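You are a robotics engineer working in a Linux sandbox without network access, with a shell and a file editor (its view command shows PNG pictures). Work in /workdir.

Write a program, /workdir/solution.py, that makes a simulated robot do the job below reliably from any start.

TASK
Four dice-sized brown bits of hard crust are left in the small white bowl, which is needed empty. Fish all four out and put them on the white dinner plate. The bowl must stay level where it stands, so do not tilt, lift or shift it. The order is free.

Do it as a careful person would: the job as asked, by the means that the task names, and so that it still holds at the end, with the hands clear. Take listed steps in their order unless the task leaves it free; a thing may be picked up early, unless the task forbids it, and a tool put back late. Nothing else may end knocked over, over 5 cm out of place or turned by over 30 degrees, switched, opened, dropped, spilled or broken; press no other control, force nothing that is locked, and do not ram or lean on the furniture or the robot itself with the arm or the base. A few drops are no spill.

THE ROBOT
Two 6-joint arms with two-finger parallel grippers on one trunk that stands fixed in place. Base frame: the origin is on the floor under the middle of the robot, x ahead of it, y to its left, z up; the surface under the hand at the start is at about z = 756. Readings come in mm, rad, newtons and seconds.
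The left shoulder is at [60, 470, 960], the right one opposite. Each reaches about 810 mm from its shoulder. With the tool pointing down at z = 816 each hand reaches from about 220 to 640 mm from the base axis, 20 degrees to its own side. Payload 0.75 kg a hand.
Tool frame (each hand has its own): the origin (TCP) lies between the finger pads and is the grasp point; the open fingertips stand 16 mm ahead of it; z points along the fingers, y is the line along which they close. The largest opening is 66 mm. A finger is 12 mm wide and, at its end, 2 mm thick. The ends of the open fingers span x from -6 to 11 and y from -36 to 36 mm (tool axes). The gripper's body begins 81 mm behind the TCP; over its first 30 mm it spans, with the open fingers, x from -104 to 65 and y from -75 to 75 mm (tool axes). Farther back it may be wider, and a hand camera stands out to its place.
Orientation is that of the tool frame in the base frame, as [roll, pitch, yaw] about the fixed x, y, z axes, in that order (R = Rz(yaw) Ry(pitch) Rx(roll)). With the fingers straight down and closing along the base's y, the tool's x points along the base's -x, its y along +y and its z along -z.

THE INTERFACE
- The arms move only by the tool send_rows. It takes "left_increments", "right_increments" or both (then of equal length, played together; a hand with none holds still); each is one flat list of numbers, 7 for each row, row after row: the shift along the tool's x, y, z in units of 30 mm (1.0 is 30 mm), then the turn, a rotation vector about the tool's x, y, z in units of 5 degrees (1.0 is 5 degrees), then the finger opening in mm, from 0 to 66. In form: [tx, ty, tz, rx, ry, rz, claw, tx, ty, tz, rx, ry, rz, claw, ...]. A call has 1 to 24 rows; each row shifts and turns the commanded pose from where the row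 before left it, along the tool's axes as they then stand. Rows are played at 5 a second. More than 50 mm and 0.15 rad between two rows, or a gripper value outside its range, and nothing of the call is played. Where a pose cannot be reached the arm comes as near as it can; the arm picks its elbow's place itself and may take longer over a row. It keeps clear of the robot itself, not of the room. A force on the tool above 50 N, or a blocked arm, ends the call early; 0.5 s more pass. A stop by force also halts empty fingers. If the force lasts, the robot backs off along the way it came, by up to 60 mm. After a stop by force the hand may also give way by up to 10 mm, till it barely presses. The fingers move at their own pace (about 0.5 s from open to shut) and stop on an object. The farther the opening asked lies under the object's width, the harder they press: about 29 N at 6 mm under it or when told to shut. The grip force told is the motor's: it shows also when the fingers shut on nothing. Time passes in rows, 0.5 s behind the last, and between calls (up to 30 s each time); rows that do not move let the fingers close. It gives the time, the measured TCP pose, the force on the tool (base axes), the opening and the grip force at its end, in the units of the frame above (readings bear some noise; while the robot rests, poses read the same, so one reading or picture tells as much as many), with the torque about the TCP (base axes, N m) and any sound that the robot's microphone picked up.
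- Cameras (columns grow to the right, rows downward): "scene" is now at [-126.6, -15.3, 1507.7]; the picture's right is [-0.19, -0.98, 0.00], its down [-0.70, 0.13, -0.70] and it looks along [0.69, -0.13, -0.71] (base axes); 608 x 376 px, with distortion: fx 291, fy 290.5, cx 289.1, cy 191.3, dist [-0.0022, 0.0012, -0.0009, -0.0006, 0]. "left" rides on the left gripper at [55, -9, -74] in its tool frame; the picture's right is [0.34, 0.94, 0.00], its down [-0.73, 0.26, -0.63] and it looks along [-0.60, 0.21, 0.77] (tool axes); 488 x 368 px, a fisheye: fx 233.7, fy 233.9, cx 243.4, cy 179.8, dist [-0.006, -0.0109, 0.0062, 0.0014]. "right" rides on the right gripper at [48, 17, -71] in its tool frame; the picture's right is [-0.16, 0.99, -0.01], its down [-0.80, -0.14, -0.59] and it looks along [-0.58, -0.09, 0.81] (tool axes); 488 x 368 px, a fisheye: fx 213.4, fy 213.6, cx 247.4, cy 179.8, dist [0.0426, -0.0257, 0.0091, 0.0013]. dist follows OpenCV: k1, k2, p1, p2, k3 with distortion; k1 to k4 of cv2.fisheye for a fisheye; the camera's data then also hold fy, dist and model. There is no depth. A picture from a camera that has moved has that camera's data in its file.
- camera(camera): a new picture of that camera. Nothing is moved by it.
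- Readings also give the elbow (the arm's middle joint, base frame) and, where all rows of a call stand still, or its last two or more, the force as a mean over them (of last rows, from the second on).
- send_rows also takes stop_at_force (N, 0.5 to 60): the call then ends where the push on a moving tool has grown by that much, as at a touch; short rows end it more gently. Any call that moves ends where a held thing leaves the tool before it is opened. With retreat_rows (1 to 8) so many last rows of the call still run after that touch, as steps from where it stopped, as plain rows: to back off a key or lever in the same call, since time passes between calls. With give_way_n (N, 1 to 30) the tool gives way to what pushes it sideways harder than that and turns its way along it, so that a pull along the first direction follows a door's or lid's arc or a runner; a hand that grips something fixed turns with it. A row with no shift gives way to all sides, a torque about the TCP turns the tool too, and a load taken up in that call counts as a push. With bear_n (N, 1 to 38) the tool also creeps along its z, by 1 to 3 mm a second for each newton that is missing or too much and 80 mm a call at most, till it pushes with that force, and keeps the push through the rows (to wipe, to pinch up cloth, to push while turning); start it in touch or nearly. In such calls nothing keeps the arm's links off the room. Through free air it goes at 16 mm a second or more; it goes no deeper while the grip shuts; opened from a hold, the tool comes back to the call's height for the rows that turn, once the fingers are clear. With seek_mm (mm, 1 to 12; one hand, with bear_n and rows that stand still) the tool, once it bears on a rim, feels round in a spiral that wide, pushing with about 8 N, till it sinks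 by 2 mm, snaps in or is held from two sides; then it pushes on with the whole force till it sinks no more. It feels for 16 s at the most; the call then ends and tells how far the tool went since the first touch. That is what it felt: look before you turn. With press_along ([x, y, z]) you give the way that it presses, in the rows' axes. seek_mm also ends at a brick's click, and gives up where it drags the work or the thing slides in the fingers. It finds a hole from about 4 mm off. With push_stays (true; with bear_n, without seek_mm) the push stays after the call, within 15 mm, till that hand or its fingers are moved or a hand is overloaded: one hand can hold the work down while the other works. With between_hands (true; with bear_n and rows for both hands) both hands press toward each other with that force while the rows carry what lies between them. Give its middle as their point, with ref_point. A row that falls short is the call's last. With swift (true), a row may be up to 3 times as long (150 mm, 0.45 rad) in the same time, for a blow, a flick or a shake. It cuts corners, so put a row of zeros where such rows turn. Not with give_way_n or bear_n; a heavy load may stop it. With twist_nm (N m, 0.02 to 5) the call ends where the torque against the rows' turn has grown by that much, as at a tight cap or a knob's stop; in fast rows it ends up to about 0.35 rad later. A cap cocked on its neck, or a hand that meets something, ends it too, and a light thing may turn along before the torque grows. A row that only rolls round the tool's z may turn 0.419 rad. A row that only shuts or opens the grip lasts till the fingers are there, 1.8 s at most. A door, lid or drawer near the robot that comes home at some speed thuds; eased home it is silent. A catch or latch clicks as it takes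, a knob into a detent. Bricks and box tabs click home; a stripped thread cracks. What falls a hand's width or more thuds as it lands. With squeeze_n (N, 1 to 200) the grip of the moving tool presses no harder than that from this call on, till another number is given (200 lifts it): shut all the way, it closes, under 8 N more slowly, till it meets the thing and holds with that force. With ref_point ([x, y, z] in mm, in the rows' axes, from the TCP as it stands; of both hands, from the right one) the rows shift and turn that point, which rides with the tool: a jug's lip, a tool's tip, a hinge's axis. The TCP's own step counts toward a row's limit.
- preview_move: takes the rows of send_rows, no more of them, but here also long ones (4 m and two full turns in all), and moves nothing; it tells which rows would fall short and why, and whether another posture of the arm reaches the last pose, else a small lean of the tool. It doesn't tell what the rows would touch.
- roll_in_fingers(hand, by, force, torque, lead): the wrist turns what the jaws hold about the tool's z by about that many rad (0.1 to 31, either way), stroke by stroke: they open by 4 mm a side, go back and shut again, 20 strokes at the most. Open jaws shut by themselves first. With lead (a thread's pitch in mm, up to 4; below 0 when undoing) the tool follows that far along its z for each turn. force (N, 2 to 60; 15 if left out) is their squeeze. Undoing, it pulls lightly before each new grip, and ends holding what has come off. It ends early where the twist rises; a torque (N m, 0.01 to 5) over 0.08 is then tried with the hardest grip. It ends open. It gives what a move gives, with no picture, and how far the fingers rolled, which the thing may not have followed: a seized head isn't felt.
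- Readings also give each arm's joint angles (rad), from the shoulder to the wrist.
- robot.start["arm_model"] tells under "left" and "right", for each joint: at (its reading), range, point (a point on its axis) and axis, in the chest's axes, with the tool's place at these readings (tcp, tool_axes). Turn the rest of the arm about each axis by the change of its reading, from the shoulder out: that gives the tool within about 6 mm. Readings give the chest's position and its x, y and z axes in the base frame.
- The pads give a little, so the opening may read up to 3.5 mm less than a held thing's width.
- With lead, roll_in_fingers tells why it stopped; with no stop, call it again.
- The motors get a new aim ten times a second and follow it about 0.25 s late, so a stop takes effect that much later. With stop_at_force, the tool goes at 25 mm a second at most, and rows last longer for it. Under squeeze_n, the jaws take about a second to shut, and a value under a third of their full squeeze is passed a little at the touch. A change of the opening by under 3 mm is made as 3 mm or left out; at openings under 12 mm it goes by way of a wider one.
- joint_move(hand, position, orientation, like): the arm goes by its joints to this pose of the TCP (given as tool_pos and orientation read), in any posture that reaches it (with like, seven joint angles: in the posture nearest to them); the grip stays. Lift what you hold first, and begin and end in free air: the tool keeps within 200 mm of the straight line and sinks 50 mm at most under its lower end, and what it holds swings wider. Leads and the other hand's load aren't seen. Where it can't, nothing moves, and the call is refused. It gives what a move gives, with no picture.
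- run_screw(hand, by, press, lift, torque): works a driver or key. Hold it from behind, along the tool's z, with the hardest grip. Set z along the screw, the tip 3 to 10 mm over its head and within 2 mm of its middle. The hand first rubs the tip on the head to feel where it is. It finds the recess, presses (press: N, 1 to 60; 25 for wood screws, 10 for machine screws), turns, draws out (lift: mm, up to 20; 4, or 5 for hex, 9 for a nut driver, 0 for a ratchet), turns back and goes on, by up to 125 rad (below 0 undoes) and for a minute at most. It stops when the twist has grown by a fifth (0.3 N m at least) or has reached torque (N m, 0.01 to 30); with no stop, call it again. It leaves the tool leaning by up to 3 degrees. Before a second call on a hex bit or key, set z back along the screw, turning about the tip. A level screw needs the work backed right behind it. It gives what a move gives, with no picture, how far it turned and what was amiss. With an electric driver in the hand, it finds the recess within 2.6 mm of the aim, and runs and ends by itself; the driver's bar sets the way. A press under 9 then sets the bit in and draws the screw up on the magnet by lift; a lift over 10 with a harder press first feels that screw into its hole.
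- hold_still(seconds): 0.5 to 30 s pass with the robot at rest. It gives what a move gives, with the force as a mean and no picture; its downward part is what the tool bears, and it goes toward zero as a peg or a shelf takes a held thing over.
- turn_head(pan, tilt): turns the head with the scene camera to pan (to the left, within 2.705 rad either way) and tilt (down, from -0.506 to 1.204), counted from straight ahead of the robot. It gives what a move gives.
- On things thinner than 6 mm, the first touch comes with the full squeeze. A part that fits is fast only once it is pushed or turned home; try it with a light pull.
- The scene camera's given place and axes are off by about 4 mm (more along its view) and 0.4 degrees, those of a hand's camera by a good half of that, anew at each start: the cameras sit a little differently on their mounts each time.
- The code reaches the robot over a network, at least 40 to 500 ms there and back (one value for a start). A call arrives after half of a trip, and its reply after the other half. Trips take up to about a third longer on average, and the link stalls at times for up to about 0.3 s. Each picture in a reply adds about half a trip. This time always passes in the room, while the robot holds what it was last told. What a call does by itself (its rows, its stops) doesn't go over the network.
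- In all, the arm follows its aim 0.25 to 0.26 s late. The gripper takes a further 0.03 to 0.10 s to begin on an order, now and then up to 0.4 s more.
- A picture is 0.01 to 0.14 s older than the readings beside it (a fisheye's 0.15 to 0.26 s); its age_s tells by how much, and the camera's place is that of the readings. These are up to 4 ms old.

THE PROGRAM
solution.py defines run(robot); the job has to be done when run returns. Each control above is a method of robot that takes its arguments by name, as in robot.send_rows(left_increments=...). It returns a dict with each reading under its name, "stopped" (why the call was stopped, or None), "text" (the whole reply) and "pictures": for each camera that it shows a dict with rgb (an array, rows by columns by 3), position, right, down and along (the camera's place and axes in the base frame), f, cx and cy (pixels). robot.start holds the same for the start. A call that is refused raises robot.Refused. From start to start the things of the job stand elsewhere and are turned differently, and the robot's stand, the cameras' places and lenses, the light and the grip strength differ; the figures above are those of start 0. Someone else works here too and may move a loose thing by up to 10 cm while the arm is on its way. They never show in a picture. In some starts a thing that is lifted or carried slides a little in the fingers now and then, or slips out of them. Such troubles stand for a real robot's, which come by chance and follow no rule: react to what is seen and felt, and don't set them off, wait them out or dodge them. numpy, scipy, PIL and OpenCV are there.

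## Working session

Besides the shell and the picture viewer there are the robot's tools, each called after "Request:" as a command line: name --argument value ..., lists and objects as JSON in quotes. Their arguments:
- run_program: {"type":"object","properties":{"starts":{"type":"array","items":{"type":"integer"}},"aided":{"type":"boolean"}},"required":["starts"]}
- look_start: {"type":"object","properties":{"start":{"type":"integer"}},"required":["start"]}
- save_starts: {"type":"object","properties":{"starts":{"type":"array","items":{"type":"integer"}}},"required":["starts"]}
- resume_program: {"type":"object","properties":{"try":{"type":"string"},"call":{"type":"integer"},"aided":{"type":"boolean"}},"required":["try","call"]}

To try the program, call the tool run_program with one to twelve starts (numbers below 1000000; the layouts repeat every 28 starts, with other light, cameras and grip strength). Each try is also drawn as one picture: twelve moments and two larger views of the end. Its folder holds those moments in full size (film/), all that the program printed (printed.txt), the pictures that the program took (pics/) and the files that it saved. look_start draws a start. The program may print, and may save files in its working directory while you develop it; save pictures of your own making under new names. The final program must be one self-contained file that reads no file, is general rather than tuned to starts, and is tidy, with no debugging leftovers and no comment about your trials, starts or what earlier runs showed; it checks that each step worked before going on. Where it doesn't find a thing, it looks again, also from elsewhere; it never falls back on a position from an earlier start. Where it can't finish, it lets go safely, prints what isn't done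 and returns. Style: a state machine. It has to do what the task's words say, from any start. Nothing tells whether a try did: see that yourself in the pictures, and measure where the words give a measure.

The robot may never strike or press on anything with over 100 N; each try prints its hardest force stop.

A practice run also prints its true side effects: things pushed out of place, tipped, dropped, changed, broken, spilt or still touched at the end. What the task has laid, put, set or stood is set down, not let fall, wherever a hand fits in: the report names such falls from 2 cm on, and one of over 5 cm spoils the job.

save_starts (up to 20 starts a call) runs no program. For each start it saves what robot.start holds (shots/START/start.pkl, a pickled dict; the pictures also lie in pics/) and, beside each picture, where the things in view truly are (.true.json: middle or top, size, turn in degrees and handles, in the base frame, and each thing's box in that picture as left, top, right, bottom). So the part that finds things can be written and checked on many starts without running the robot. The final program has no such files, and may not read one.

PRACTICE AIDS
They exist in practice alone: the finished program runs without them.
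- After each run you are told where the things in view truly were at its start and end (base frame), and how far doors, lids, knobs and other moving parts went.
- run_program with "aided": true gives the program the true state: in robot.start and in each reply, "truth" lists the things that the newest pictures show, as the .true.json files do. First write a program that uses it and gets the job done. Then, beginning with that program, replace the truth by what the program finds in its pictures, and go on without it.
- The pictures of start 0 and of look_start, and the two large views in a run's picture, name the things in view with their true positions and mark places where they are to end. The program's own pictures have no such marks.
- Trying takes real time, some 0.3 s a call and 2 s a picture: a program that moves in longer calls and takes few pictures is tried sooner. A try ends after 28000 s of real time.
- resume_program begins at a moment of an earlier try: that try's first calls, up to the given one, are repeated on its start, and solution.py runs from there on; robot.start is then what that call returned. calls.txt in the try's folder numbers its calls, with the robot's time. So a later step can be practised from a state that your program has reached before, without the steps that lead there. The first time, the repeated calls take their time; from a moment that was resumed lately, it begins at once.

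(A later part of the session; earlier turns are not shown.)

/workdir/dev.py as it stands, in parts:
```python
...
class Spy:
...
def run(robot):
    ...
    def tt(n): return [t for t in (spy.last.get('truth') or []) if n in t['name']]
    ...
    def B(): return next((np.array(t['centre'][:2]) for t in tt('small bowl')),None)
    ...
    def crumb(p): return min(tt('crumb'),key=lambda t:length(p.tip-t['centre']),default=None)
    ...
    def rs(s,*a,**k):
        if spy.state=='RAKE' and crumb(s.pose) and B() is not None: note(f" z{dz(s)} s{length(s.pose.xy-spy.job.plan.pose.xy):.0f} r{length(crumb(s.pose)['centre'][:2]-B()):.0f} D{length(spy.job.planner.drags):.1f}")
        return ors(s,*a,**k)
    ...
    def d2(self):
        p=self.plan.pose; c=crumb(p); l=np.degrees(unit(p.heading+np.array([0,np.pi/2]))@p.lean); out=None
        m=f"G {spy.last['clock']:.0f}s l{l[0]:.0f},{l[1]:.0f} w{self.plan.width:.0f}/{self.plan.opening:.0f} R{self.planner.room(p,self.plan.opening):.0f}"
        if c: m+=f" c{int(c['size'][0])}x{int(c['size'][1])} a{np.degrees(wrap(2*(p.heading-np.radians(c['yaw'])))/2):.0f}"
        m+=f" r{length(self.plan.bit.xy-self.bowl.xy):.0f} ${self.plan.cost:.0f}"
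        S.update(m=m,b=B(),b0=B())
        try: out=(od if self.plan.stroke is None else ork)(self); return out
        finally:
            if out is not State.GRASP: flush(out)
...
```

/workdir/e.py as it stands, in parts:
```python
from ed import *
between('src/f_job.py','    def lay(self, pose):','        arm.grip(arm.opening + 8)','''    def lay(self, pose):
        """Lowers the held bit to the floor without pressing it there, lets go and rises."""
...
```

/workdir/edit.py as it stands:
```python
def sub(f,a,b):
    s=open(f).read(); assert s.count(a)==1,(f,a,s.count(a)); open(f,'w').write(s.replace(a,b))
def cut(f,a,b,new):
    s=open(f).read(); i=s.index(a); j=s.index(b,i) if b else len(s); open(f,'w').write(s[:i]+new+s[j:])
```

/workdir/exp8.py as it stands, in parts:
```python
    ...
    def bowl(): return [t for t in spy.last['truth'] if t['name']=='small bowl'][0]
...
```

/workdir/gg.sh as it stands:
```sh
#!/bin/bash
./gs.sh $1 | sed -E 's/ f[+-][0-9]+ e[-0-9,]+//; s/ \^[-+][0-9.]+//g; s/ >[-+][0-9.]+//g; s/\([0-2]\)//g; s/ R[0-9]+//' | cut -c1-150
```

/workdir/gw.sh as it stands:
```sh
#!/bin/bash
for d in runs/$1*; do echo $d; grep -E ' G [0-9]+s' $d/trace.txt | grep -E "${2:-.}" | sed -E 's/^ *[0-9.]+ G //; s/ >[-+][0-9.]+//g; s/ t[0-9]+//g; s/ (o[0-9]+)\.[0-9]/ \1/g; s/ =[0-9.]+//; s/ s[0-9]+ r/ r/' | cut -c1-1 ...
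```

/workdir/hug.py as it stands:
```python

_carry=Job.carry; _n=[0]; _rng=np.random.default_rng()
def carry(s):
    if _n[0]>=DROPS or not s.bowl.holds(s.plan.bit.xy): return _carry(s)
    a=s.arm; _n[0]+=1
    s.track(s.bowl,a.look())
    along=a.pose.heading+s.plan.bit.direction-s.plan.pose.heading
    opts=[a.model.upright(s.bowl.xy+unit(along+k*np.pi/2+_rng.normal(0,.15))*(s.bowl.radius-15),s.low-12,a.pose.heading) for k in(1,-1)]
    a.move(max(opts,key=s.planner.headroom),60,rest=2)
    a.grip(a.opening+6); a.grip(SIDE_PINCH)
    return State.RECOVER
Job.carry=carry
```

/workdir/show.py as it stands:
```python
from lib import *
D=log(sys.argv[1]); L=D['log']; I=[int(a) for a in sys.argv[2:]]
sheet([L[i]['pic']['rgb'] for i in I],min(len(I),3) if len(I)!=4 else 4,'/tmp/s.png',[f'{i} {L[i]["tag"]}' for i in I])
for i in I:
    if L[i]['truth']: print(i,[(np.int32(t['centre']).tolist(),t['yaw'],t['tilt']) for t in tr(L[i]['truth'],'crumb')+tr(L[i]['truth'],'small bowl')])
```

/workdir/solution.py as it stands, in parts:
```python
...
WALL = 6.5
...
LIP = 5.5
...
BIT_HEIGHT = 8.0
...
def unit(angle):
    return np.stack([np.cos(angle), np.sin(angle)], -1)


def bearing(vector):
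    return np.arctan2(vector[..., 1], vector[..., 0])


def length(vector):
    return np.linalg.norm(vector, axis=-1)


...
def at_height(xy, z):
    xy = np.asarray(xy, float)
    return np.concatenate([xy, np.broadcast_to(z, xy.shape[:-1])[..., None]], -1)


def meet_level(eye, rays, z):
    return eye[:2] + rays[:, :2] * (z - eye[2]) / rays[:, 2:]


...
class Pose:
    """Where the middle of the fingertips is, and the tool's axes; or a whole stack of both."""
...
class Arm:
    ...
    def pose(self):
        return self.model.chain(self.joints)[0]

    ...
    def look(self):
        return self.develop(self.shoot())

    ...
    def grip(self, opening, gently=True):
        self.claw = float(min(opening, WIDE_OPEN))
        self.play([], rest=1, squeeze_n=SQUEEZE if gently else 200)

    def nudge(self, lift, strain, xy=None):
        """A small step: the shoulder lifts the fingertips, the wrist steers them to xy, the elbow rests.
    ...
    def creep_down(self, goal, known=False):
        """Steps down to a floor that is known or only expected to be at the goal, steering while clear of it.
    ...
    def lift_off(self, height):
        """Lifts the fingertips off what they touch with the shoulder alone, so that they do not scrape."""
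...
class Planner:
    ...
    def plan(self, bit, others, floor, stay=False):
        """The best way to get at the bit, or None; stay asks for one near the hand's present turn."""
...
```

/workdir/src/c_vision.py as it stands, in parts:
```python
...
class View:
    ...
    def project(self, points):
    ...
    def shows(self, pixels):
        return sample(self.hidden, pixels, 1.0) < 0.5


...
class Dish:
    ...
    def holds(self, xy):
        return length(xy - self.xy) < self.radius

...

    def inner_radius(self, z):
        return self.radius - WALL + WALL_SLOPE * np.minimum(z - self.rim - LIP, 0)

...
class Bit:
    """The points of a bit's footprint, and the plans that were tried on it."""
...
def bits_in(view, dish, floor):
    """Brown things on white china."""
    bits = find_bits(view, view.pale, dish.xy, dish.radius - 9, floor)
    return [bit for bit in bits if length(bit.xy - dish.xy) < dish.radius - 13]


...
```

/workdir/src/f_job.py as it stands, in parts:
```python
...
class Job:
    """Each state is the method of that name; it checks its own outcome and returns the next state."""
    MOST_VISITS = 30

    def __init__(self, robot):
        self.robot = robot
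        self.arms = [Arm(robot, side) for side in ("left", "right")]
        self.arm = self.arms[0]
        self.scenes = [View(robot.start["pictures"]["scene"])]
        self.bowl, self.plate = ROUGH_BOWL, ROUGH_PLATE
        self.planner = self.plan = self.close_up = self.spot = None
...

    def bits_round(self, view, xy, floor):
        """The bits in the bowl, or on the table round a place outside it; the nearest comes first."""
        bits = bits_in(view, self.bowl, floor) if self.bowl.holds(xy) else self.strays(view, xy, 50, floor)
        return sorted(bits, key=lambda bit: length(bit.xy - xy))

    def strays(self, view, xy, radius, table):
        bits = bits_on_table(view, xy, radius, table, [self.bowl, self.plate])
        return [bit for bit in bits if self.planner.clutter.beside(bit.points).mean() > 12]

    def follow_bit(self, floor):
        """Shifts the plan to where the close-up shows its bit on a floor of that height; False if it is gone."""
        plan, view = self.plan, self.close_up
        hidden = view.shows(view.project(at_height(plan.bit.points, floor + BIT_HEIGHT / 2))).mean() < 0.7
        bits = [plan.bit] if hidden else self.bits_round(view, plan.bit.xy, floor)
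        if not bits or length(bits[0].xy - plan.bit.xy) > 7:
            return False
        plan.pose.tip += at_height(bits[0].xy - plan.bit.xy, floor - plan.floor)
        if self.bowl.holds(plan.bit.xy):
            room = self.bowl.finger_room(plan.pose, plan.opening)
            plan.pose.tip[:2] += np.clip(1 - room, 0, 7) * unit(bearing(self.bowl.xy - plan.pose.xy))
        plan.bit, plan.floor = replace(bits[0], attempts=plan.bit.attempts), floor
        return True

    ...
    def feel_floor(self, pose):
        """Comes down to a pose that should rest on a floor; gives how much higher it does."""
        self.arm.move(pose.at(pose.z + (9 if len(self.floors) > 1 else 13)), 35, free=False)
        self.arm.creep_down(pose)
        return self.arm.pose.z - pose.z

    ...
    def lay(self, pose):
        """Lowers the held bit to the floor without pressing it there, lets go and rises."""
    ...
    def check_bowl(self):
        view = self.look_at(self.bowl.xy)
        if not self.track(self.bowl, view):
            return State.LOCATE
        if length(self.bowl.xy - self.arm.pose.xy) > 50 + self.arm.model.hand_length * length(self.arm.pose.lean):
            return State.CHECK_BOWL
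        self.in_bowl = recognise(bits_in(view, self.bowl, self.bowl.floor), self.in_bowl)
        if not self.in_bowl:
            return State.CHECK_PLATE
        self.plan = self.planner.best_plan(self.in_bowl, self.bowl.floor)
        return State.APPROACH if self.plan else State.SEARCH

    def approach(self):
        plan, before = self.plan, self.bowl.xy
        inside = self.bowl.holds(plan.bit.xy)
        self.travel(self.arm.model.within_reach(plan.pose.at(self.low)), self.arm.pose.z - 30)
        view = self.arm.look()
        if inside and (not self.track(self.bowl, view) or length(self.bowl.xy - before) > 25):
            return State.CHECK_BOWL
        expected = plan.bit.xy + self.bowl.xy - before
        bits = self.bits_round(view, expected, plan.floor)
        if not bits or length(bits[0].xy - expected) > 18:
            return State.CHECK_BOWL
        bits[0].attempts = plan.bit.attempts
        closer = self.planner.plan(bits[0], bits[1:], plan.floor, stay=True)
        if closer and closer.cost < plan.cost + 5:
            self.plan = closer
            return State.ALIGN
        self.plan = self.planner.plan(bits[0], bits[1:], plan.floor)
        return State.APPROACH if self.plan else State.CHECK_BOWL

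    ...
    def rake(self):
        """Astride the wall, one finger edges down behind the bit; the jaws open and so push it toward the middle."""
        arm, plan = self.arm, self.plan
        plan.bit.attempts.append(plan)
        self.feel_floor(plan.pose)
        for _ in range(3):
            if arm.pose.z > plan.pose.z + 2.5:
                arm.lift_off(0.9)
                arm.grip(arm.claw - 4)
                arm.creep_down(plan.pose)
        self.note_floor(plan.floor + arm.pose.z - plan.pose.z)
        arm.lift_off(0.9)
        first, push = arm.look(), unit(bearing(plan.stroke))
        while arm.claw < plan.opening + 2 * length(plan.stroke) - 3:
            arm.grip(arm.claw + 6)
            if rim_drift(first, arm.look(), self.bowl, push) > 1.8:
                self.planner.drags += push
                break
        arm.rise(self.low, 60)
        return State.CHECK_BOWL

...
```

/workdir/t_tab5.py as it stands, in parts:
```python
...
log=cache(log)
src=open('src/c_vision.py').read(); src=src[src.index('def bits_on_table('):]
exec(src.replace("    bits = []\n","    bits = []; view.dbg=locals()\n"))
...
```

```bash
cd /workdir && ./gw.sh 067 raked; for s in 31 45; do grep -E '^ *[0-9.]+ [A-Z_]+$' runs/067_start$s/trace.txt | awk '{printf "%s ", substr($2,1,2) (($2 ~ /CHECK/)? substr($2,7,1):"")}'; echo; done; grep -vE '^ *[0-9.]+ +(g |grip)' runs/067_start31/trace.txt | tail -32 | cut -c1-150
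```

```text
runs/067_start31
174s l0,0 w18/43 R11 c23x12 a27 r22 $6 f-1 e-1,1 ^+1.2(1) o49 o55 o61 o65(1) z+1.3 r52 D0.0 raked B1
298s l-6,0 w21/25 R1 c18x12 a-21 r45 $17 f+5 e-1,-0(1) ^+1.0 o21 v-5.3 ^+3.3(1) o26 o32 o38 o44 o50 o56 z+3.4 r38 D0.0 raked B1
359s l0,0 w12/35 R10 c19x12 a-4 r33 $6 f-0 e-4,-2(1) ^+1.0(1) o40 o46(2) z+1.3 r30 D1.0 raked B3
467s l0,0 w13/25 R1 c18x12 a-67 r42 $36 f-0 e-2,-1(1) ^+2.9(1) o31 o37 o43 o49 o55 z+3.1 r39 D1.0 raked B1
667s l-3,0 w18/25 R1 c19x11 a81 r40 $21 f+0 e-0,1(1) ^+2.0 o30 o36 o42 o48 o54 z+3.4 r14 D1.0 raked B1
runs/067_start37
182s l3,0 w14/31 R8 c18x11 a20 r32 $6 f-0 e-1,-1 ^+0.9(1) o36 o42 o48 o54 o60 z+2.8 r9 D0.0 raked B1
259s l0,0 w15/25 R3 c21x13 a14 r46 $14 f+7 e0,0(1) ^+1.0 o22(1) v-0.1 ^+1.5 o15 v-0.6(1) ^+1.2 o12 v+0.1(1) ^+1.1 o18(3) z+1.3 r46 D1.0 raked B1
312s l-3,0 w11/25 R2 c18x11 a-25 r50 $14 f+6 e1,-1 ^+0.9 o20 v-6.9 ^+2.7 o27 o33 o38 o44 o50 o56 z+4.4 r51 D1.0 raked B0
351s l0,0 w12/46 R11 c18x11 a-58 r19 $6 f-0 e-2,-0 ^+4.0 o51 o57 o64 z+4.5 r17 D1.0 raked B0
452s l0,0 w15/25 R4 c21x13 a15 r46 $34 f+7 e1,0 ^+1.4 o22 v-0.1(1) ^+1.0 o16(1) v-0.3(1) ^+1.3 o13(1) v-0.2(1) ^+1.0 o18(1) o24 o30 o36 o42 o48 o54 z+1.3 r25 D1.0 raked B2
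573s l0,0 w16/25 R4 c18x12 a7 r47 $66 f+0 e-2,0(2) ^+1.2(1) o31 o37 o42 o48 o54 z+1.8 r52 D1.0 raked B3
654s l0,0 w13/25 R1 c18x12 a9 r53 $26 f-0 e-1,0(8) ^+0.9 o31 o37 o42 o48(1) o54 z+1.1 r52 D1.0 raked B7
684s l-3,0 w13/25 R2 c18x12 a11 r52 $26 f+7 e1,-1 ^+1.5 o20 v-0.2(1) ^+1.4 o17 v+0.4(1) ^+0.9(1) o13 v-0.2 ^+0.9 o18 o24 o31(1) o37 o42 o48 o54 z+1.1 r46 D1.0 raked B2
runs/067_start45
184s l0,0 w14/30 R6 c17x11 a7 r35 $6 f-0 e-0,-1 ^+2.4 o35 o41 o47 o53 o59 z+3.2 r54 D0.0 raked B0
289s l-6,0 w12/25 R2 c17x11 a-10 r41 $20 f+6 e1,-1 ^+3.1 o22 v+0.5(1) ^+2.5(1) o17 v-6.6(2) ^+3.6 o23 o29 o35 o41(1) o47 o53 z+4.3 r32 D0.0 raked B1
370s l0,0 w24/32 R7 c17x11 a-41 r29 $6 f-0 e-1,0 ^+1.6 o38 o44 o49 o56 o62 z+2.3 r23 D0.0 raked B0
472s l-3,0 w14/25 R2 c17x12 a12 r47 $15 f+6 e1,-1 ^+1.6 o21 v-6.0(1) ^+1.3 o26(1) o33 o38 o44 o50 o57 z+2.9 r29 D0.0 raked B2
614s l0,0 w10/43 R10 c17x11 a-9 r24 $18 f+0 e0,1 ^+2.3 o49 o55 o61(1) o65(1) z+4.0 r19 D0.0 raked B1
667s l0,0 w14/45 R9 c17x11 a-67 r21 $16 f+0 e-1,1 ^+1.2 o51 o57 o63 o65 z+2.3 r15 D0.0 raked B0
732s l9,3 w14/25 R1 c20x12 a-7 r42 $30 f+8 e-0,-0(1) ^+1.5 o22 v+0.8 ^+1.2 o17 g1 v+0.8 ^+2.0 o14(1) v-10.1(1) ^+1.5(1) o19 o25 o31 o37 o43 o49 o55 z+3.4 r35 D0.0 raked B1
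965s l0,0 w17/39 R10 c20x12 a21 r23 $8 f+6 e0,0 ^+1.0(1) o35 v-5.7(1) ^+4.4 o41(1) o47 o53 o59 o65 z+5.5 r21 D0.0 raked B1
LO SU CHB AP AL DE GR LI CA RE CHB AP AL DE GR LI CA RE CHB AP AL RA CHB AP AL DE GR LI CA RE CHB AP AP AL RA CHB AP AL RA CHB AP AP AL DE GR LI CA RE CHB AP AP AL RA CHB AP AL RE CHB AP AL DE GR LI RE CHB AP AL DE GR LI CA RE CHP CHB AP AP AL RA CHB AP AL DE GR LI CA SE CHP CHB AP AL RE CHB AP AL RE CHB AP AL RE CHB AP AL RE CHB AP AL RE CHB AP AL RE CHB AP AL RE CHB AP AL RE CHB AP AL RE CHP CHB AP AP AL RE CHB AP AL RE CHB AP AP AL RE CHB AP AP AL DE GR LI CA SE CHP CHB AP AL RE CHB AP AP AL RE CHP CHB AP AP AL RE CHB AP AP AL RE CHB GI WI 
LO SU CHB AP AL DE GR LI CA RE CHB AP AL RE CHB AP AP AL DE GR LI CA RE CHB AP AL RA CHB AP AL DE GR LI CA RE CHB AP AL RA CHB AP AP AL RA CHB AP AL DE GR LI CA RE CHB AP AL RA CHB AP AL DE GR LI CA SE CHP CHB AP AP AL RA CHB AP AP AL RA CHB AP AP AP AP AL RA CHB AP AL DE GR LI CA SE CHP CHB AP AL DE GR LI RE CHB AP AL RA CHB AP AL DE GR LI CA SE CHP CHB AP AL DE GR LI CA SE CHP CHB CHP WI 
1196.1    dish [ 388.3 -704.5] R70.1 q1.00
1196.1    bits [ 379.9 -652.8]:204
1196.1    plan [ 379.9 -652.8] [ 381.1 -655.4  771.6] h-78 l[25.8 -5.7] o28 a85 room 1.1 head 59 $69.6
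1196.1 APPROACH
1203.6    move [ 381.1 -655.4  908.5] h-78 l[25.8 -5.7] err [-1.5 -1.4 -0.7] F [2.7, -0.5, 3.0] o 66.0
1205.3    move [ 381.1 -655.4  841.5] h-78 l[25.8 -5.7] err [-0.3  2.4 -0.7] F [3.5, -4.0, 5.4] o 66.0
1205.3    pic 145 right
1205.3    dish [ 387.4 -703.5] R70.7 q1.00
1205.3    bits [ 379.7 -650.8]:202
1205.3    plan [ 379.7 -650.8] None
1205.3    plan [ 379.7 -650.8] [ 377.3 -636.5  768.5] h12 l[-5.7  0. ] o25 a8 room 1.4 head 128 $82.0
1205.3 APPROACH
1213.5    move [ 377.3 -636.5  841.5] h12 l[-5.7  0. ] err [-0.   0.  -1.2] F [12.7, -7.7, -2.0] o 66.0
1213.5    pic 146 right
1213.5    dish [ 388.1 -705. ] R70.7 q0.97
1213.5    bits [ 379.8 -652.6]:156
1213.5    plan [ 379.8 -652.6] [ 377.8 -638.   768. ] h8 l[0. 0.] o25 a1 room 1.6 head 123 $81.3
1213.5 ALIGN
1218.0    move [ 377.8 -638.   831.5] h8 l[0. 0.] err [0.8 0.2 0.2] F [-14.1, 5.6, -0.4] o 24.6
1219.9    move [ 377.8 -638.   794. ] h8 l[0. 0.] err [-1.7  1.4 -1.5] F [5.6, -1.5, 6.3] o 24.6
1219.9    pic 147 right
1219.9    bits [ 379.8 -646.8]:55
1219.9 RECOVER
1222.8    move [ 376.1 -636.6  841.5] h8 l[-0.1  0.2] err [-0.2 -0.1 -0.9] F [-3.3, 2.1, -9.2] o 24.6
1222.8 CHECK_BOWL
1224.9    move [ 393.1 -704.3  938.5] h8 l[0. 0.] err [-0.5 -1.2  1.6] F [-14.2, 10.3, -5.4] o 65.6
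1224.9    pic 148 right
1224.9    dish [ 388.4 -704.4] R70.1 q1.00
1224.9    bits [ 380.2 -652.8]:198
1224.9    plan [ 380.2 -652.8] [ 380.8 -656.   769.9] h-82 l[22.9  0. ] o27 a89 room 1.0 head 64 $64.8
1224.9 GIVE_UP
1224.9 WITHDRAW
```

```bash
cd /workdir && python show.py 067_start31 146 147 148
```

```text
146 [([513, -911, 772], -17.0, 0), ([380, -655, 770], 9.0, 0), ([532, -943, 770], 62.0, 136), ([388, -706, 792], 27.0, 0)]
147 [([513, -911, 772], -17.0, 0), ([532, -943, 770], 62.0, 136), ([388, -706, 792], 27.0, 0)]
148 [([450, -807, 766], -15.0, 126), ([513, -911, 772], -17.0, 0), ([380, -655, 770], 9.0, 0), ([532, -943, 770], 62.0, 136), ([388, -706, 792], 27.0, 0)]
```

View /tmp/s.png

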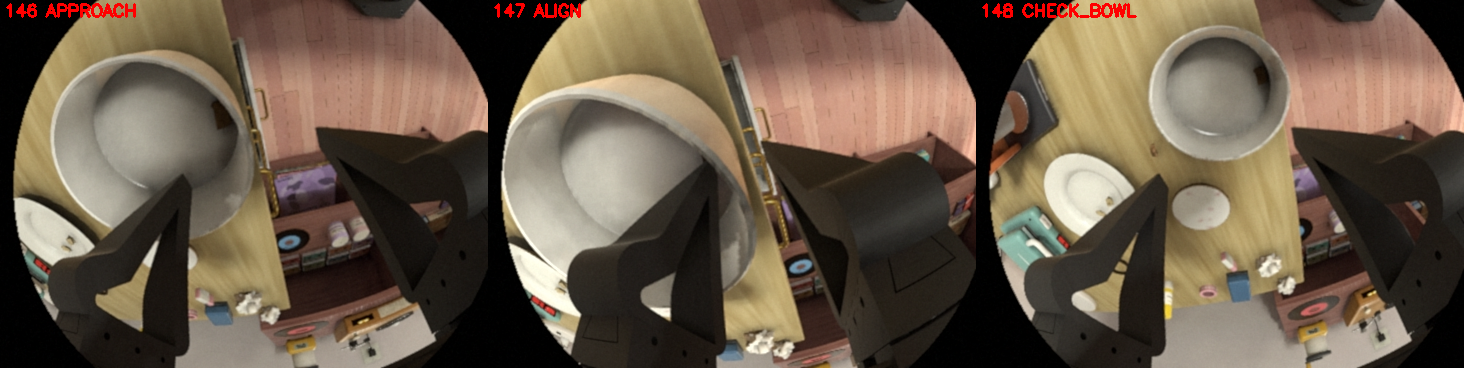

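```bash
cd /workdir && awk '$1>640 && $1<668' runs/067_start37/trace.txt | cut -c1-140 | head -40
```

```text
 641.3    move [391.  732.3 933.7] h-161 l[0. 0.] err [-1.8 -1.1  0.5] F [12.5, 10.9, -1.8] o 66.0
 641.3    pic 93 left
 641.3    dish [396.7 736. ] R68.5 q0.99
 641.3    bits [346.4 738.7]:142
 641.3    plan [346.4 738.7] [330.7 739.5 763.5] h89 l[-2.9  0. ] o25 a15 room 1.7 head 140 $25.6
 641.3 APPROACH
 648.0    move [330.7 739.5 904.2] h89 l[-2.9  0. ] err [1.2 0.2 0.1] F [11.1, 8.3, -0.2] o 66.0
 649.4    move [330.7 739.5 834.9] h89 l[-2.9  0. ] err [1.  0.6 2.2] F [1.8, 1.8, 5.5] o 66.0
 649.4    pic 94 left
 649.4    dish [398.6 737.2] R68.8 q1.00
 649.4    bits [345.8 736.9]:139
 649.4    plan [345.8 736.9] [332.5 737.3 763.2] h88 l[0. 0.] o25 a10 room 1.5 head 137 $25.5
 649.4 ALIGN
 651.2       grip [331.7 739.6 835.7] [3.5, 1.2, 4.7] ([349, 736, 765], 79.0, 136, 18) [[401.0, 735.0]] o 25.1 0.0
 652.2    move [332.5 737.3 824.9] h88 l[0. 0.] err [1.7 0.7 0.8] F [-8.6, -9.1, 1.2] o 25.1
 653.8    move [332.5 737.3 789.2] h88 l[0. 0.] err [ 0.5 -0.7 -0.1] F [2.0, 1.7, 7.0] o 25.1
 653.8    pic 95 left
 653.8    bits [345.7 735.8]:124
 653.8 RAKE
 655.5    move [332.4 736.3 772.2] h88 l[0. 0.] err [ 1.4 -1.6 -0.6] F [-1.4, -1.3, 6.1] o 25.1
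 656.3       g [334.5 736.5 771.2] [-3.0, -2.2, 4.0] ([349, 736, 765], 79.0, 136, 18) [[401.0, 735.0]] o 25.1 0.0
 657.1       g [334.3 737.3 770.7] [-6.6, -4.2, 4.5] ([349, 736, 765], 79.0, 136, 18) [[401.0, 735.0]] o 25.1 0.1
 657.9       g [333.1 736.9 770.3] [-4.6, -3.3, 6.3] ([348, 735, 765], 80.0, 136, 18) [[400.0, 735.0]] o 25.1 0.4
 658.8       g [333.  736.9 770.1] [-1.4, -0.4, 8.8] ([348, 735, 765], 80.0, 135, 18) [[400.0, 735.0]] o 25.1 0.3
 659.6       g [332.4 735.4 766.6] [-2.4, -2.5, 3.8] ([341, 737, 766], 79.0, 132, 18) [[393.0, 735.0]] o 25.1 0.1
 660.4       g [331.9 734.9 764.3] [-6.4, -5.4, 4.6] ([341, 737, 766], 79.0, 132, 18) [[393.0, 735.0]] o 25.1 0.0
 661.2       g [332.  735.2 763.1] [-0.2, -1.1, 5.6] ([341, 738, 766], 79.0, 128, 18) [[393.0, 736.0]] o 25.1 0.0
 662.0       g [332.  735.2 763.1] [-3.8, -4.6, 6.9] ([341, 737, 766], 79.0, 129, 18) [[393.0, 736.0]] o 25.1 0.0
 662.8       g [332.  735.2 763. ] [-3.6, -3.2, 8.7] ([341, 737, 766], 79.0, 130, 18) [[393.0, 736.0]] o 25.1 0.6
 662.8    felt -0.2
 663.6       g [331.6 735.  763.6] [-4.7, -4.3, -5.5] ([341, 737, 766], 79.0, 129, 18) [[393.0, 736.0]] o 25.1 0.0
 664.4       g [331.4 734.8 763.9] [-0.2, 0.3, -6.4] ([341, 737, 766], 79.0, 128, 18) [[393.0, 736.0]] o 25.1 0.1
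 664.4    pic 96 left
 666.0       grip [331.4 734.8 763.9] [-0.1, 0.5, -6.9] ([341, 737, 766], 79.0, 128, 18) [[393.0, 736.0]] o 31.0 0.0
 666.0    pic 97 left
 667.4       grip [331.4 734.8 763.9] [0.3, 0.2, -7.1] ([341, 737, 766], 79.0, 128, 18) [[393.0, 736.0]] o 37.0 0.0
 667.4    pic 98 left
```

```bash
cd /workdir && python - <<'EOF'
from edit import *
f='src/f_job.py'
cut(f,'    def bits_round(','    def strays','''    def bits_round(self, view, known, floor):
        """The bits near a known one, the nearest first. While it is hidden, it is taken to lie where it lay."""
        points, inside = at_height(known.points, floor + BIT_HEIGHT / 2), self.bowl.holds(known.xy)
        bits = bits_in(view, self.bowl, floor) if inside else self.strays(view, known.xy, 50, floor)
        if np.mean(view.shows(view.project(points)) & (self.bowl.opens_on(points, view.position) == inside)) < 0.8:
            bits = [known] + [bit for bit in bits if length(bit.xy - known.xy) > 12]
        return sorted(bits, key=lambda bit: length(bit.xy - known.xy))

''')
cut(f,'        plan, view = self.plan, self.close_up','        if not bits or length(bits[0].xy - plan.bit.xy) > 7','''        plan = self.plan
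        bits = self.bits_round(self.close_up, plan.bit, floor)
''')
sub(f,'''        expected = plan.bit.xy + self.bowl.xy - before
        bits = self.bits_round(view, expected, plan.floor)
        if not bits or length(bits[0].xy - expected) > 18:''','''        expected = Bit(plan.bit.points + self.bowl.xy - before)
        bits = self.bits_round(view, expected, plan.floor)
        if not bits or length(bits[0].xy - expected.xy) > 18:''')
cut(f,'''        plan.bit.attempts.append(plan)
        self.feel_floor''','        while arm.claw < plan.opening','''        plan.bit.attempts.append(plan)
        push = unit(bearing(plan.stroke))
        if np.min((plan.bit.points - plan.pose.xy) @ push) < plan.opening / 2 + 3:
            arm.grip(arm.claw - 6)
        self.feel_floor(plan.pose)
        for _ in range(2):
            if arm.pose.z > plan.pose.z + 2.5:
                arm.lift_off(0.9)
                arm.grip(arm.claw - 4)
                arm.creep_down(plan.pose)
        if arm.pose.z > plan.pose.z + 4.5:
            arm.nudge(arm.pressed, 0)
        else:
            arm.lift_off(0.9)
        first = arm.look()
''')
sub(f,'MOST_VISITS = 30','MOST_VISITS = 45')
sub('src/c_vision.py','''    def inner_radius(''','''    def opens_on(self, points, eye):
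        """Whether the way from an eye to these points leads through the dish's mouth."""
        return length(meet_level(eye, points - eye, self.rim + LIP) - self.xy) < self.radius - WALL

    def inner_radius(''')
sub('dev.py','''r{length(crumb(s.pose)['centre'][:2]-B()):.0f} D''','''r{length(min(tt('crumb'),key=lambda t:length(np.subtract(t['size'],S.get('sz',0))))['centre'][:2]-B()):.0f} D''')
sub('dev.py','''p=self.plan.pose; c=crumb(p);''','''p=self.plan.pose; c=crumb(Pose(at_height(self.plan.bit.xy,p.z),p.axes)); c=c if c and length(c['centre'][:2]-self.plan.bit.xy)<12 else None; S['sz']=c['size'] if c else 0;''')
EOF
(cat src/*.py; echo "DROPS=4"; cat hug.py dev.py) > solution.py; cat > tl.sh <<'EOF'
#!/bin/bash
for d in runs/$1*; do echo -n "$d "; grep -E '^ *[0-9.]+ [A-Z_]+$' $d/trace.txt | awk '{printf "%s ", substr($2,1,2) (($2 ~ /CHECK/)? substr($2,7,1):"")}' | sed 's/CHB AP/|/g; s/AL DE GR LI/pinch/g; s/AL RA/rake/g; s/CA SE CHP/LAID/g'; echo; done
EOF
chmod +x tl.sh
```

```text
(no output)
```

Request:
run_program --starts '[31,34,37,41,43]' --aided true

```text
start 31: the program ran to its end; ended at 1354 s after 929 calls; force stops 0; side effects: none; picture: runs/068_start31/film.png
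truly, at the start (base frame, mm): crumb of crust middle [377.0, -726.0, 770.0], turned 143.0 degrees; dinner plate middle [502.0, -943.0, 774.0], turned 93.0 degrees; crumb of crust middle [438.0, -717.0, 771.0], turned -24.0 degrees; small bowl middle [397.0, -708.0, 792.0], turned 28.0 degrees
truly, at the end (base frame, mm): crumb of crust middle [477.0, -917.0, 771.0], turned 52.0 degrees; dinner plate middle [498.0, -940.0, 774.0], turned 94.0 degrees; crumb of crust middle [527.0, -919.0, 772.0], turned 167.0 degrees; crumb of crust middle [527.0, -946.0, 772.0], turned 62.0 degrees; crumb of crust middle [507.0, -909.0, 770.0], turned -14.0 degrees; small bowl middle [398.0, -718.0, 792.0], turned 26.0 degrees; badge press lever middle [314.0, -982.0, 879.0], turned to -0.0 degrees (shut 0.0, open 21.0); blank coaster middle [563.0, -770.0, 765.0], turned 15.0 degrees; badge press middle [318.0, -1025.0, 832.0], turned -174.0 degrees; heat press start button middle [522.0, -1091.0, 779.0], slid to -0.0 (shut 0.0, open 2.0); gold bangle middle [688.0, -1003.0, 766.0], turned -174.0 degrees; glue stick cap middle [779.0, -912.0, 839.0], turned -174.0 degrees; eraser middle [709.0, -751.0, 773.0], turned -162.0 degrees; heat press platen middle [579.0, -1190.0, 821.0], turned to -0.0 degrees (shut 0.0, open 80.0); badge blank middle [195.0, -950.0, 767.0], turned -131.0 degrees; glue stick middle [779.0, -912.0, 800.0], turned -174.0 degrees
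truly, parts that move: badge press lever turns from 0 (shut) to 21 (open) degrees: -0 at the start, -0 to -0 on the way, -0 at the end; desk top drawer slides from 0 (shut) to 447 (open) mm: 0 at the start, 0 to 0 on the way, 0 at the end; heat press start button slides from 0 (shut) to 2 (open) mm: -0 at the start, -0 to -0 on the way, -0 at the end; heat press platen turns from 0 (shut) to 80 (open) degrees: -0 at the start, -0 to -0 on the way, -0 at the end
LIFT was interrupted: stopped in row 1 (right hand): the held thing left the tool; the commanded pose is now the measured one
LIFT was interrupted: stopped in row 6 (right hand): the held thing left the tool; the commanded pose is now the measured one
LOCA1 APPR24 GRAS11 RAKE11 SET_4 bowl 10

start 34: the program ran to its end; ended at 1042 s after 937 calls; force stops 0; side effects: none; picture: runs/068_start34/film.png
truly, at the start (base frame, mm): crumb of crust middle [433.0, 103.0, 760.0], turned 28.0 degrees; dinner plate middle [610.0, 175.0, 765.0], turned -100.0 degrees; crumb of crust middle [422.0, 133.0, 760.0], turned 108.0 degrees; crumb of crust middle [395.0, 107.0, 760.0], turned 90.0 degrees; crumb of crust middle [390.0, 147.0, 760.0], turned -96.0 degrees; small bowl middle [402.0, 126.0, 782.0], turned 89.0 degrees; badge press lever middle [632.0, -6.0, 869.0], turned to -0.0 degrees (shut 0.0, open 21.0); crumpled paper middle [354.0, 441.0, 775.0], turned -180.0 degrees; eraser middle [473.0, 425.0, 763.0], turned -22.0 degrees; blank coaster middle [453.0, 274.0, 755.0], turned 89.0 degrees; nail polish cap middle [589.0, -199.0, 809.0], turned -91.0 degrees; glue stick cap middle [632.0, 451.0, 829.0], turned -91.0 degrees; badge blank middle [608.0, -130.0, 757.0], turned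 -72.0 degrees; nail polish bottle middle [589.0, -199.0, 775.0], turned -91.0 degrees; whiteboard eraser middle [473.0, 513.0, 767.0], turned -101.0 degrees; tape roll middle [553.0, 512.0, 771.0], turned -91.0 degrees
truly, at the end (base frame, mm): crumb of crust middle [586.0, 166.0, 762.0], turned 91.0 degrees; dinner plate middle [610.0, 175.0, 765.0], turned -100.0 degrees; crumb of crust middle [638.0, 176.0, 763.0], turned 176.0 degrees; crumb of crust middle [602.0, 194.0, 762.0], turned 76.0 degrees; crumb of crust middle [615.0, 148.0, 763.0], turned -31.0 degrees; small bowl middle [395.0, 129.0, 782.0], turned 90.0 degrees; badge press lever middle [632.0, -6.0, 869.0], turned to -0.0 degrees (shut 0.0, open 21.0); blank coaster middle [453.0, 274.0, 755.0], turned 89.0 degrees; heat press start button middle [777.0, 174.0, 769.0], slid to -0.0 (shut 0.0, open 2.0); gold bangle middle [711.0, 349.0, 756.0], turned -91.0 degrees; badge press middle [675.0, -11.0, 822.0], turned -96.0 degrees; glue stick cap middle [632.0, 451.0, 829.0], turned -91.0 degrees; glue stick middle [632.0, 451.0, 790.0], turned -91.0 degrees; eraser middle [473.0, 425.0, 763.0], turned -22.0 degrees; heat press platen middle [882.0, 217.0, 811.0], turned to -0.0 degrees (shut 0.0, open 80.0); silver ring middle [802.0, 18.0, 756.0], turned -91.0 degrees
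truly, parts that move: badge press lever turns from 0 (shut) to 21 (open) degrees: -0 at the start, -0 to -0 on the way, -0 at the end; label maker a key slides from 0 (shut) to 2 (open) mm: -0 at the start, -0 to -0 on the way, -0 at the end; desk top drawer slides from 0 (shut) to 447 (open) mm: 0 at the start, 0 to 0 on the way, 0 at the end; heat press start button slides from 0 (shut) to 2 (open) mm: -0 at the start, -0 to -0 on the way, -0 at the end; heat press platen turns from 0 (shut) to 80 (open) degrees: -0 at the start, -0 to -0 on the way, -0 at the end
LIFT was interrupted: stopped in row 1 (left hand): the held thing left the tool; the commanded pose is now the measured one
LIFT was interrupted: stopped in row 2 (left hand): the held thing left the tool; the commanded pose is now the measured one
RECOVER was interrupted: stopped in row 1 (left hand): the held thing left the tool; the commanded pose is now the measured one
LOCA1 APPR23 GRAS11 RAKE11 SET_4 bowl 8

start 37: the program ran to its end; ended at 1281 s after 1099 calls; force stops 0; side effects: none; picture: runs/068_start37/film.png
truly, at the start (base frame, mm): dinner plate middle [482.0, 957.0, 771.0], turned 143.0 degrees; crumb of crust middle [396.0, 767.0, 767.0], turned 138.0 degrees; small bowl middle [411.0, 738.0, 788.0], turned 154.0 degrees
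truly, at the end (base frame, mm): crumb of crust middle [463.0, 919.0, 769.0], turned -31.0 degrees; dinner plate middle [482.0, 957.0, 771.0], turned 143.0 degrees; crumb of crust middle [446.0, 931.0, 769.0], turned -70.0 degrees; crumb of crust middle [460.0, 933.0, 768.0], turned 158.0 degrees; small bowl middle [411.0, 733.0, 788.0], turned 149.0 degrees; badge press lever middle [648.0, 860.0, 877.0], turned to -0.0 degrees (shut 0.0, open 21.0); blank coaster middle [303.0, 965.0, 763.0], turned 96.0 degrees; eraser middle [179.0, 934.0, 765.0], turned 30.0 degrees; nail polish cap middle [730.0, 657.0, 816.0], turned -92.0 degrees; badge blank middle [723.0, 727.0, 764.0], turned -59.0 degrees; badge press middle [667.0, 899.0, 830.0], turned -26.0 degrees; nail polish bottle middle [731.0, 657.0, 783.0], turned -92.0 degrees; crumpled paper middle [94.0, 952.0, 782.0], turned 180.0 degrees; badge blank middle [742.0, 808.0, 764.0], turned -56.0 degrees; gel polish cap middle [797.0, 734.0, 816.0], turned -40.0 degrees
truly, parts that move: badge press lever turns from 0 (shut) to 21 (open) degrees: -0 at the start, -0 to -0 on the way, -0 at the end; desk top drawer slides from 0 (shut) to 447 (open) mm: 28.4 at the start, 28.4 to 28.4 on the way, 28.4 at the end; heat press start button slides from 0 (shut) to 2 (open) mm: -0 at the start, -0 to -0 on the way, -0 at the end; heat press platen turns from 0 (shut) to 80 (open) degrees: -0 at the start, -0 to -0 on the way, -0 at the end
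LIFT was interrupted: stopped in row 1 (left hand): the held thing left the tool; the commanded pose is now the measured one
CARRY was interrupted: stopped in row 6 (left hand): the held thing left the tool; the commanded pose is now the measured one
CARRY was interrupted: stopped in row 9 (left hand): the held thing left the tool; the commanded pose is now the measured one
CARRY was interrupted: stopped in row 6 (left hand): the held thing left the tool; the commanded pose is now the measured one
CARRY was interrupted: stopped in row 5 (left hand): the held thing left the tool; the commanded pose is now the measured one
Not done: 3 of the 4 bits were last seen on the plate, 0 in the bowl.
LOCA1 APPR46 GRAS10 RAKE14 SEAR13 bowl 5

start 41: the program ran to its end; ended at 813 s after 745 calls; force stops 0; side effects: none; picture: runs/068_start41/film.png
truly, at the start (base frame, mm): 
truly, at the end (base frame, mm): 
truly, parts that move: badge press lever turns from 0 (shut) to 21 (open) degrees: -0 at the start, -0 to -0 on the way, -0 at the end; label maker s key slides from 0 (shut) to 2 (open) mm: -0 at the start, -0 to -0 on the way, -0 at the end; label maker d key slides from 0 (shut) to 2 (open) mm: -0 at the start, -0 to -0 on the way, -0 at the end; label maker z key slides from 0 (shut) to 2 (open) mm: -0 at the start, -0 to -0 on the way, -0 at the end; heat press start button slides from 0 (shut) to 2 (open) mm: -0 at the start, -0 to -0 on the way, -0 at the end; desk top drawer slides from 0 (shut) to 447 (open) mm: 0 at the start, 0 to 0 on the way, 0 at the end; heat press platen turns from 0 (shut) to 80 (open) degrees: -0 at the start, -0 to -0 on the way, -0 at the end
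LOCA1 APPR21 GRAS8 RAKE8 SET_4 bowl 12

start 43: the program ran to its end; ended at 1473 s after 1128 calls; force stops 0; side effects: none; picture: runs/068_start43/film.png
truly, at the start (base frame, mm): crumb of crust middle [405.0, 149.0, 775.0], turned -58.0 degrees; dinner plate middle [609.0, 216.0, 780.0], turned 1.0 degrees; crumb of crust middle [394.0, 188.0, 775.0], turned 118.0 degrees; crumb of crust middle [359.0, 149.0, 775.0], turned -134.0 degrees; crumb of crust middle [352.0, 192.0, 775.0], turned 49.0 degrees; small bowl middle [370.0, 166.0, 795.0], turned 106.0 degrees; crumpled paper middle [340.0, 500.0, 790.0], turned 129.0 degrees; blank coaster middle [415.0, 349.0, 770.0], turned 37.0 degrees; eraser middle [437.0, 461.0, 773.0], turned -18.0 degrees; badge press lever middle [627.0, 37.0, 884.0], turned to -0.0 degrees (shut 0.0, open 21.0); crumpled paper middle [348.0, 600.0, 790.0], turned 91.0 degrees; whiteboard eraser middle [459.0, 562.0, 782.0], turned -99.0 degrees; nail polish cap middle [597.0, -146.0, 824.0], turned -89.0 degrees; badge blank middle [605.0, -79.0, 772.0], turned -70.0 degrees; nail polish bottle middle [597.0, -146.0, 790.0], turned -89.0 degrees; glue stick cap middle [620.0, 505.0, 844.0], turned -89.0 degrees
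truly, at the end (base frame, mm): crumb of crust middle [619.0, 249.0, 776.0], turned -11.0 degrees; dinner plate middle [608.0, 215.0, 780.0], turned 1.0 degrees; crumb of crust middle [613.0, 198.0, 777.0], turned 69.0 degrees; crumb of crust middle [575.0, 212.0, 777.0], turned 103.0 degrees; crumb of crust middle [591.0, 249.0, 778.0], turned 158.0 degrees; small bowl middle [373.0, 187.0, 795.0], turned 100.0 degrees; badge press lever middle [627.0, 37.0, 884.0], turned to -0.0 degrees (shut 0.0, open 21.0); badge press middle [668.0, 48.0, 837.0], turned -76.0 degrees; heat press start button middle [774.0, 233.0, 784.0], slid to -0.0 (shut 0.0, open 2.0); gold bangle middle [702.0, 406.0, 771.0], turned -89.0 degrees; blank coaster middle [415.0, 349.0, 770.0], turned 37.0 degrees; glue stick cap middle [620.0, 505.0, 844.0], turned -89.0 degrees; silver ring middle [803.0, 78.0, 771.0], turned -89.0 degrees; heat press platen middle [878.0, 279.0, 826.0], turned to -0.0 degrees (shut 0.0, open 80.0); glue stick middle [620.0, 505.0, 805.0], turned -89.0 degrees; eraser middle [437.0, 461.0, 773.0], turned -18.0 degrees
truly, parts that move: badge press lever turns from 0 (shut) to 21 (open) degrees: -0 at the start, -0 to -0 on the way, -0 at the end; label maker delete button slides from 0 (shut) to 2 (open) mm: -0 at the start, -0 to -0 on the way, -0 at the end; desk top drawer slides from 0 (shut) to 447 (open) mm: 0 at the start, 0 to 0 on the way, 0 at the end; label maker z key slides from 0 (shut) to 2 (open) mm: -0 at the start, -0 to -0 on the way, -0 at the end; heat press start button slides from 0 (shut) to 2 (open) mm: -0 at the start, -0 to -0 on the way, -0 at the end; desk second drawer slides from 0 (shut) to 447 (open) mm: 88.5 at the start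, 88.5 to 88.5 on the way, 88.5 at the end; heat press platen turns from 0 (shut) to 80 (open) degrees: -0 at the start, -0 to -0 on the way, -0 at the end; label maker c key slides from 0 (shut) to 2 (open) mm: -0 at the start, -0 to -0 on the way, -0 at the end
CARRY was interrupted: stopped in row 17 (left hand): the held thing left the tool; the commanded pose is now the measured one
LOCA1 APPR29 GRAS11 RAKE14 SET_4 bowl 21
```

```bash
cd /workdir; ./tl.sh 068; ./gw.sh 068 raked | sed -E 's/ o[0-9]+//g; s/ raked//; s/ e[-0-9,]+//; s/ w[0-9/]+ R[0-9]+//; s/\(1\)//g; s/ c[0-9x]+//' | cut -c1-110
```

```text
runs/068_start31 LO SU | pinch CA RE | pinch CA RE | rake | pinch CA RE | rake | pinch CA RE | pinch LAID | rake | rake | pinch LAID | AP rake | pinch RE | rake | rake | rake | pinch RE | rake | pinch LAID | rake | AP rake | pinch RE | pinch LAID CHB CHP WI 
runs/068_start34 LO SU | pinch CA RE | pinch CA RE | pinch RE | rake | rake | pinch CA RE | pinch CA RE | rake | rake | pinch RE | rake | pinch LAID | rake | rake | pinch LAID | rake | AP rake | pinch LAID | rake | rake | pinch RE RE | pinch LAID CHB CHP WI 
runs/068_start37 LO SU | AL DE GR RE | pinch CA RE | AP AL RE | pinch CA RE | rake | AP rake | rake | pinch RE | AP rake | rake | pinch CA RE | rake | pinch CA RE | rake | rake | rake | pinch CA RE CHP | AP rake | rake | pinch CA RE CHP | rake | rake | rake | pinch CA RE CHP | AP AP AP pinch CA RE CHP CHB CHP SE AP CHB CHP SE AP CHB CHP SE AP CHB CHP SE AP CHB CHP SE AP CHB CHP SE AP CHB CHP SE AP CHB CHP SE AP CHB CHP SE AP CHB CHP SE AP CHB CHP SE AP CHB CHP SE AP AP CHB CHP SE GI WI 
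runs/068_start41 LO SU | pinch CA RE | pinch CA RE | AL RE | pinch CA RE | rake | pinch CA RE | rake | rake | pinch LAID | rake | pinch LAID | AP rake | rake | AP pinch LAID | AP rake | AP rake | pinch LAID CHB CHP WI 
runs/068_start43 LO SU | pinch CA RE | rake | pinch CA RE | AP rake | pinch CA RE | rake | AL DE GR RE | rake | AP pinch CA RE | rake | AP pinch CA RE | pinch LAID | rake | rake | rake | AL DE GR RE | rake | pinch LAID | rake | rake | rake | AP rake | pinch LAID | rake | pinch LAID CHB CHP WI 
runs/068_start31
177s l0,0 a78 r22 $6 f-1 ^+1.0 z+1.1 r52 D0.0 B1
282s l0,0 a-3 r37 $6 f-1(2) ^+3.1(4) z+3.3 r33 D1.0 B4
493s l-3,0 a2 r54 $20 f+6(2) ^+3.0 v-1.2 ^+1.3 v-5.1 ^+2.8 z+2.9 r32 D1.0 B4
569s l0,0 a-20 r31 $6 f-0 ^+2.6 z+2.8 r25 D1.0 B0
706s l-3,0 a33 r43 $25 f-0 ^+2.2 z+2.3 r27 D1.0 B1
804s l0,0 a-32 r26 $23 f-0 ^+2.0 z+3.0 r17 D1.0 B0
850s l0,0 a-5 r20 $6 f-1 ^+1.3 z+1.4 r17 D1.0 B0
893s l0,0 a-24 r20 $12 f-0 ^+1.2(8) z+1.3 r17 D1.4 B7
994s l0,0 a20 r20 $22 f-0 ^+1.7 z+1.7 r16 D1.4 B0
1113s l0,0 a-17 r52 $24 f+6 ^+1.5 v-0.4 ^+3.1 v+0.0(2) z+0.5 r223 D2.1 B1
1182s l-3,0 a-16 r51 $42 f-0 ^+5.3 z+5.7 r223 D2.1 B0
runs/068_start34
176s l0,0 a-75 r29 $6 f+0 ^+1.9 z+2.4 r9 D0.0 B0
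212s l3,0 a18 r39 $9 f-1 ^+1.1 z+1.2 r26 D0.0 B0
346s l-3,0 a-7 r57 $14 f+7 ^+1.2 v-0.8 ^+1.0 v-0.5 z+1.2 r30 D0.0 B2
399s l0,0 a-16 r35 $6 f+0 ^+1.4 z+2.8 r21 D0.0 B0
480s l0,0 a33 r24 $12 f+0 ^+3.4 z+3.1 r9 D0.0 B1
572s l-3,0 r54 $13 f+6(3) ^+1.3 v-6.1 ^+4.5 z+4.8 r29 D0.0 B1
626s l0,0 a-38 r34 $6 f+0 ^+2.0 z+3.5 r21 D0.0 B0
730s l-3,0 a-3 r48 $22 f-0 ^+2.3 z+4.2 r32 D0.0 B0
768s l0,0 a-7 r35 $12 f-0 ^+1.2 z+1.4 r21 D0.0 B0
854s l-3,0 r50 $14 f+7 ^+1.1 v-0.6 ^+2.2 v-6.4 ^+3.1 z+4.6 r195 D0.0 B0
911s l0,0 a-36 r33 $6 f+0 ^+1.9 z+3.7 r19 D0.0 B0
runs/068_start37
194s l0,-3 a25 r33 $6 f-0 ^+1.2 z+1.7 r48 D0.0 B0
229s l9,-3 a-5 r39 $14 f-1 ^+1.8 z+3.2 r33 D0.0 B0
267s l-3,0 a80 r40 $14 f+0 ^+1.6 z+2.5 r14 D0.0 B0
344s l0,0 a-47 r32 $11 f+0 ^+1.5 z+3.4 r19 D0.0 B0
379s l0,0 a13 r20 $9 f+0 ^+1.9 z+2.4 r16 D0.0 B0
456s l0,0 a-15 r26 $6 f-0 ^+1.4 z+1.9 r24 D0.0 B0
534s l0,0 a-40 r28 $6 f+0 ^+2.6 z+3.4 r16 D0.0 B0
569s l-14,3 a-15 r37 $11 f-1 ^+1.7 z+4.6 r31 D0.0 B0
607s l-3,0 a-62 r34 $12 f+1 ^+1.7 z+4.0 r24 D0.0 B0
685s l-3,0 a-76 r28 $16 f-0 ^+2.2 z+4.7 r17 D0.0 B0
722s l0,0 a6 r19 $8 f+0 ^+1.5 z+3.4 r15 D0.0 B0
803s l0,0 a-12 r52 $14 f+7 ^+1.0 v-0.1 ^+1.9 v-6.8(3) ^+2.8 z+4.3 r24 D0.0 B6
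858s l0,0 a-21 r25 $6 f+0 ^+3.9 z+4.0 r16 D0.0 B1
892s l0,0 a34 r47 $19 f+1 ^+3.0 z+4.3 r10 D0.0 B0
runs/068_start41
201s l6,-3 a-2 r38 $6 f-1 ^+2.0 z+4.8 r13 D0.0 B1
271s l-3,0 r54 $13 f-0 ^+1.5 
307s l0,0 r37 $7 f-1 ^+1.7 
398s l-3,0 a-15 r50 $18 f-1 ^+2.5 z+3.7 r39 D0.0 B0
492s l-3,0 a-10 r52 $69 f-1(2) ^+1.7 z+2.0 r36 D0.0 B3
528s l-6,0 r59 $16 f+6 ^+1.8 v+0.0 ^+2.3 v+0.0 
651s l0,0 r59 $34 f+7 ^+4.0 v-0.2 ^+1.7 v+0.2 
712s l-3,0 r58 $40 f+7 ^+1.7 v+0.1 ^+1.3 v-0.3 
runs/068_start43
107s l-3,0 a16 r34 $8 f-2 ^+1.7 z+1.9 r24 D0.0 B0
223s l-3,0 a-58 r40 $15 f+0 ^+2.5 z+3.7 r28 D0.0 B1
321s l0,0 a-81 r29 $6 f-0 ^+1.8 z+2.1 r9 D0.0 B1
411s l-3,0 a13 r49 $14 f+7 ^+1.0 g1 v-0.3 ^+1.0(2) v+0.2(2)(2)(2) z+0.3 r39 D1.0 B7
535s l9,-3 a15 r35 $22 f+4 ^+1.2 v+0.5 ^+2.2 v-6.3(2) ^+1.2 z+3.1 r23 D1.0 B3
748s l-3,0 a-38 r43 $14 f-1(2) ^+1.6 z+2.0 r24 D1.0 B2
799s l0,0 a3 r26 $6 f-1 ^+1.4 z+2.6 r28 D1.0 B1
846s l0,-3 a-4 r28 $6 f-0 ^+1.6(2) z+4.5 r28 D0.2 B2
926s l-6,0 a23 r28 $12 f-1 ^+3.9 z+4.1 r14 D0.2 B1
1063s l-3,0 a3 r42 $31 f-0 ^+1.9 z+2.7 r47 D0.2 B1
1107s l-3,0 a-2 r48 $15 f+6 ^+1.1(2) v-6.6 ^+3.2 z+3.2 r47 D0.2 B2
1168s l-3,0 a10 r45 $15 f+0 ^+1.9(2) z+3.7 r230 D0.2 B2
1219s l-3,0 a-16 r41 $27 f-0 ^+1.0(4) z+1.5 r225 D1.1 B4
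1340s l-3,0 a6 r50 $31 f+7 ^+1.2 v-0.4 ^+1.1 v+0.3(2) z+0.6 r42 D1.1 B3
```

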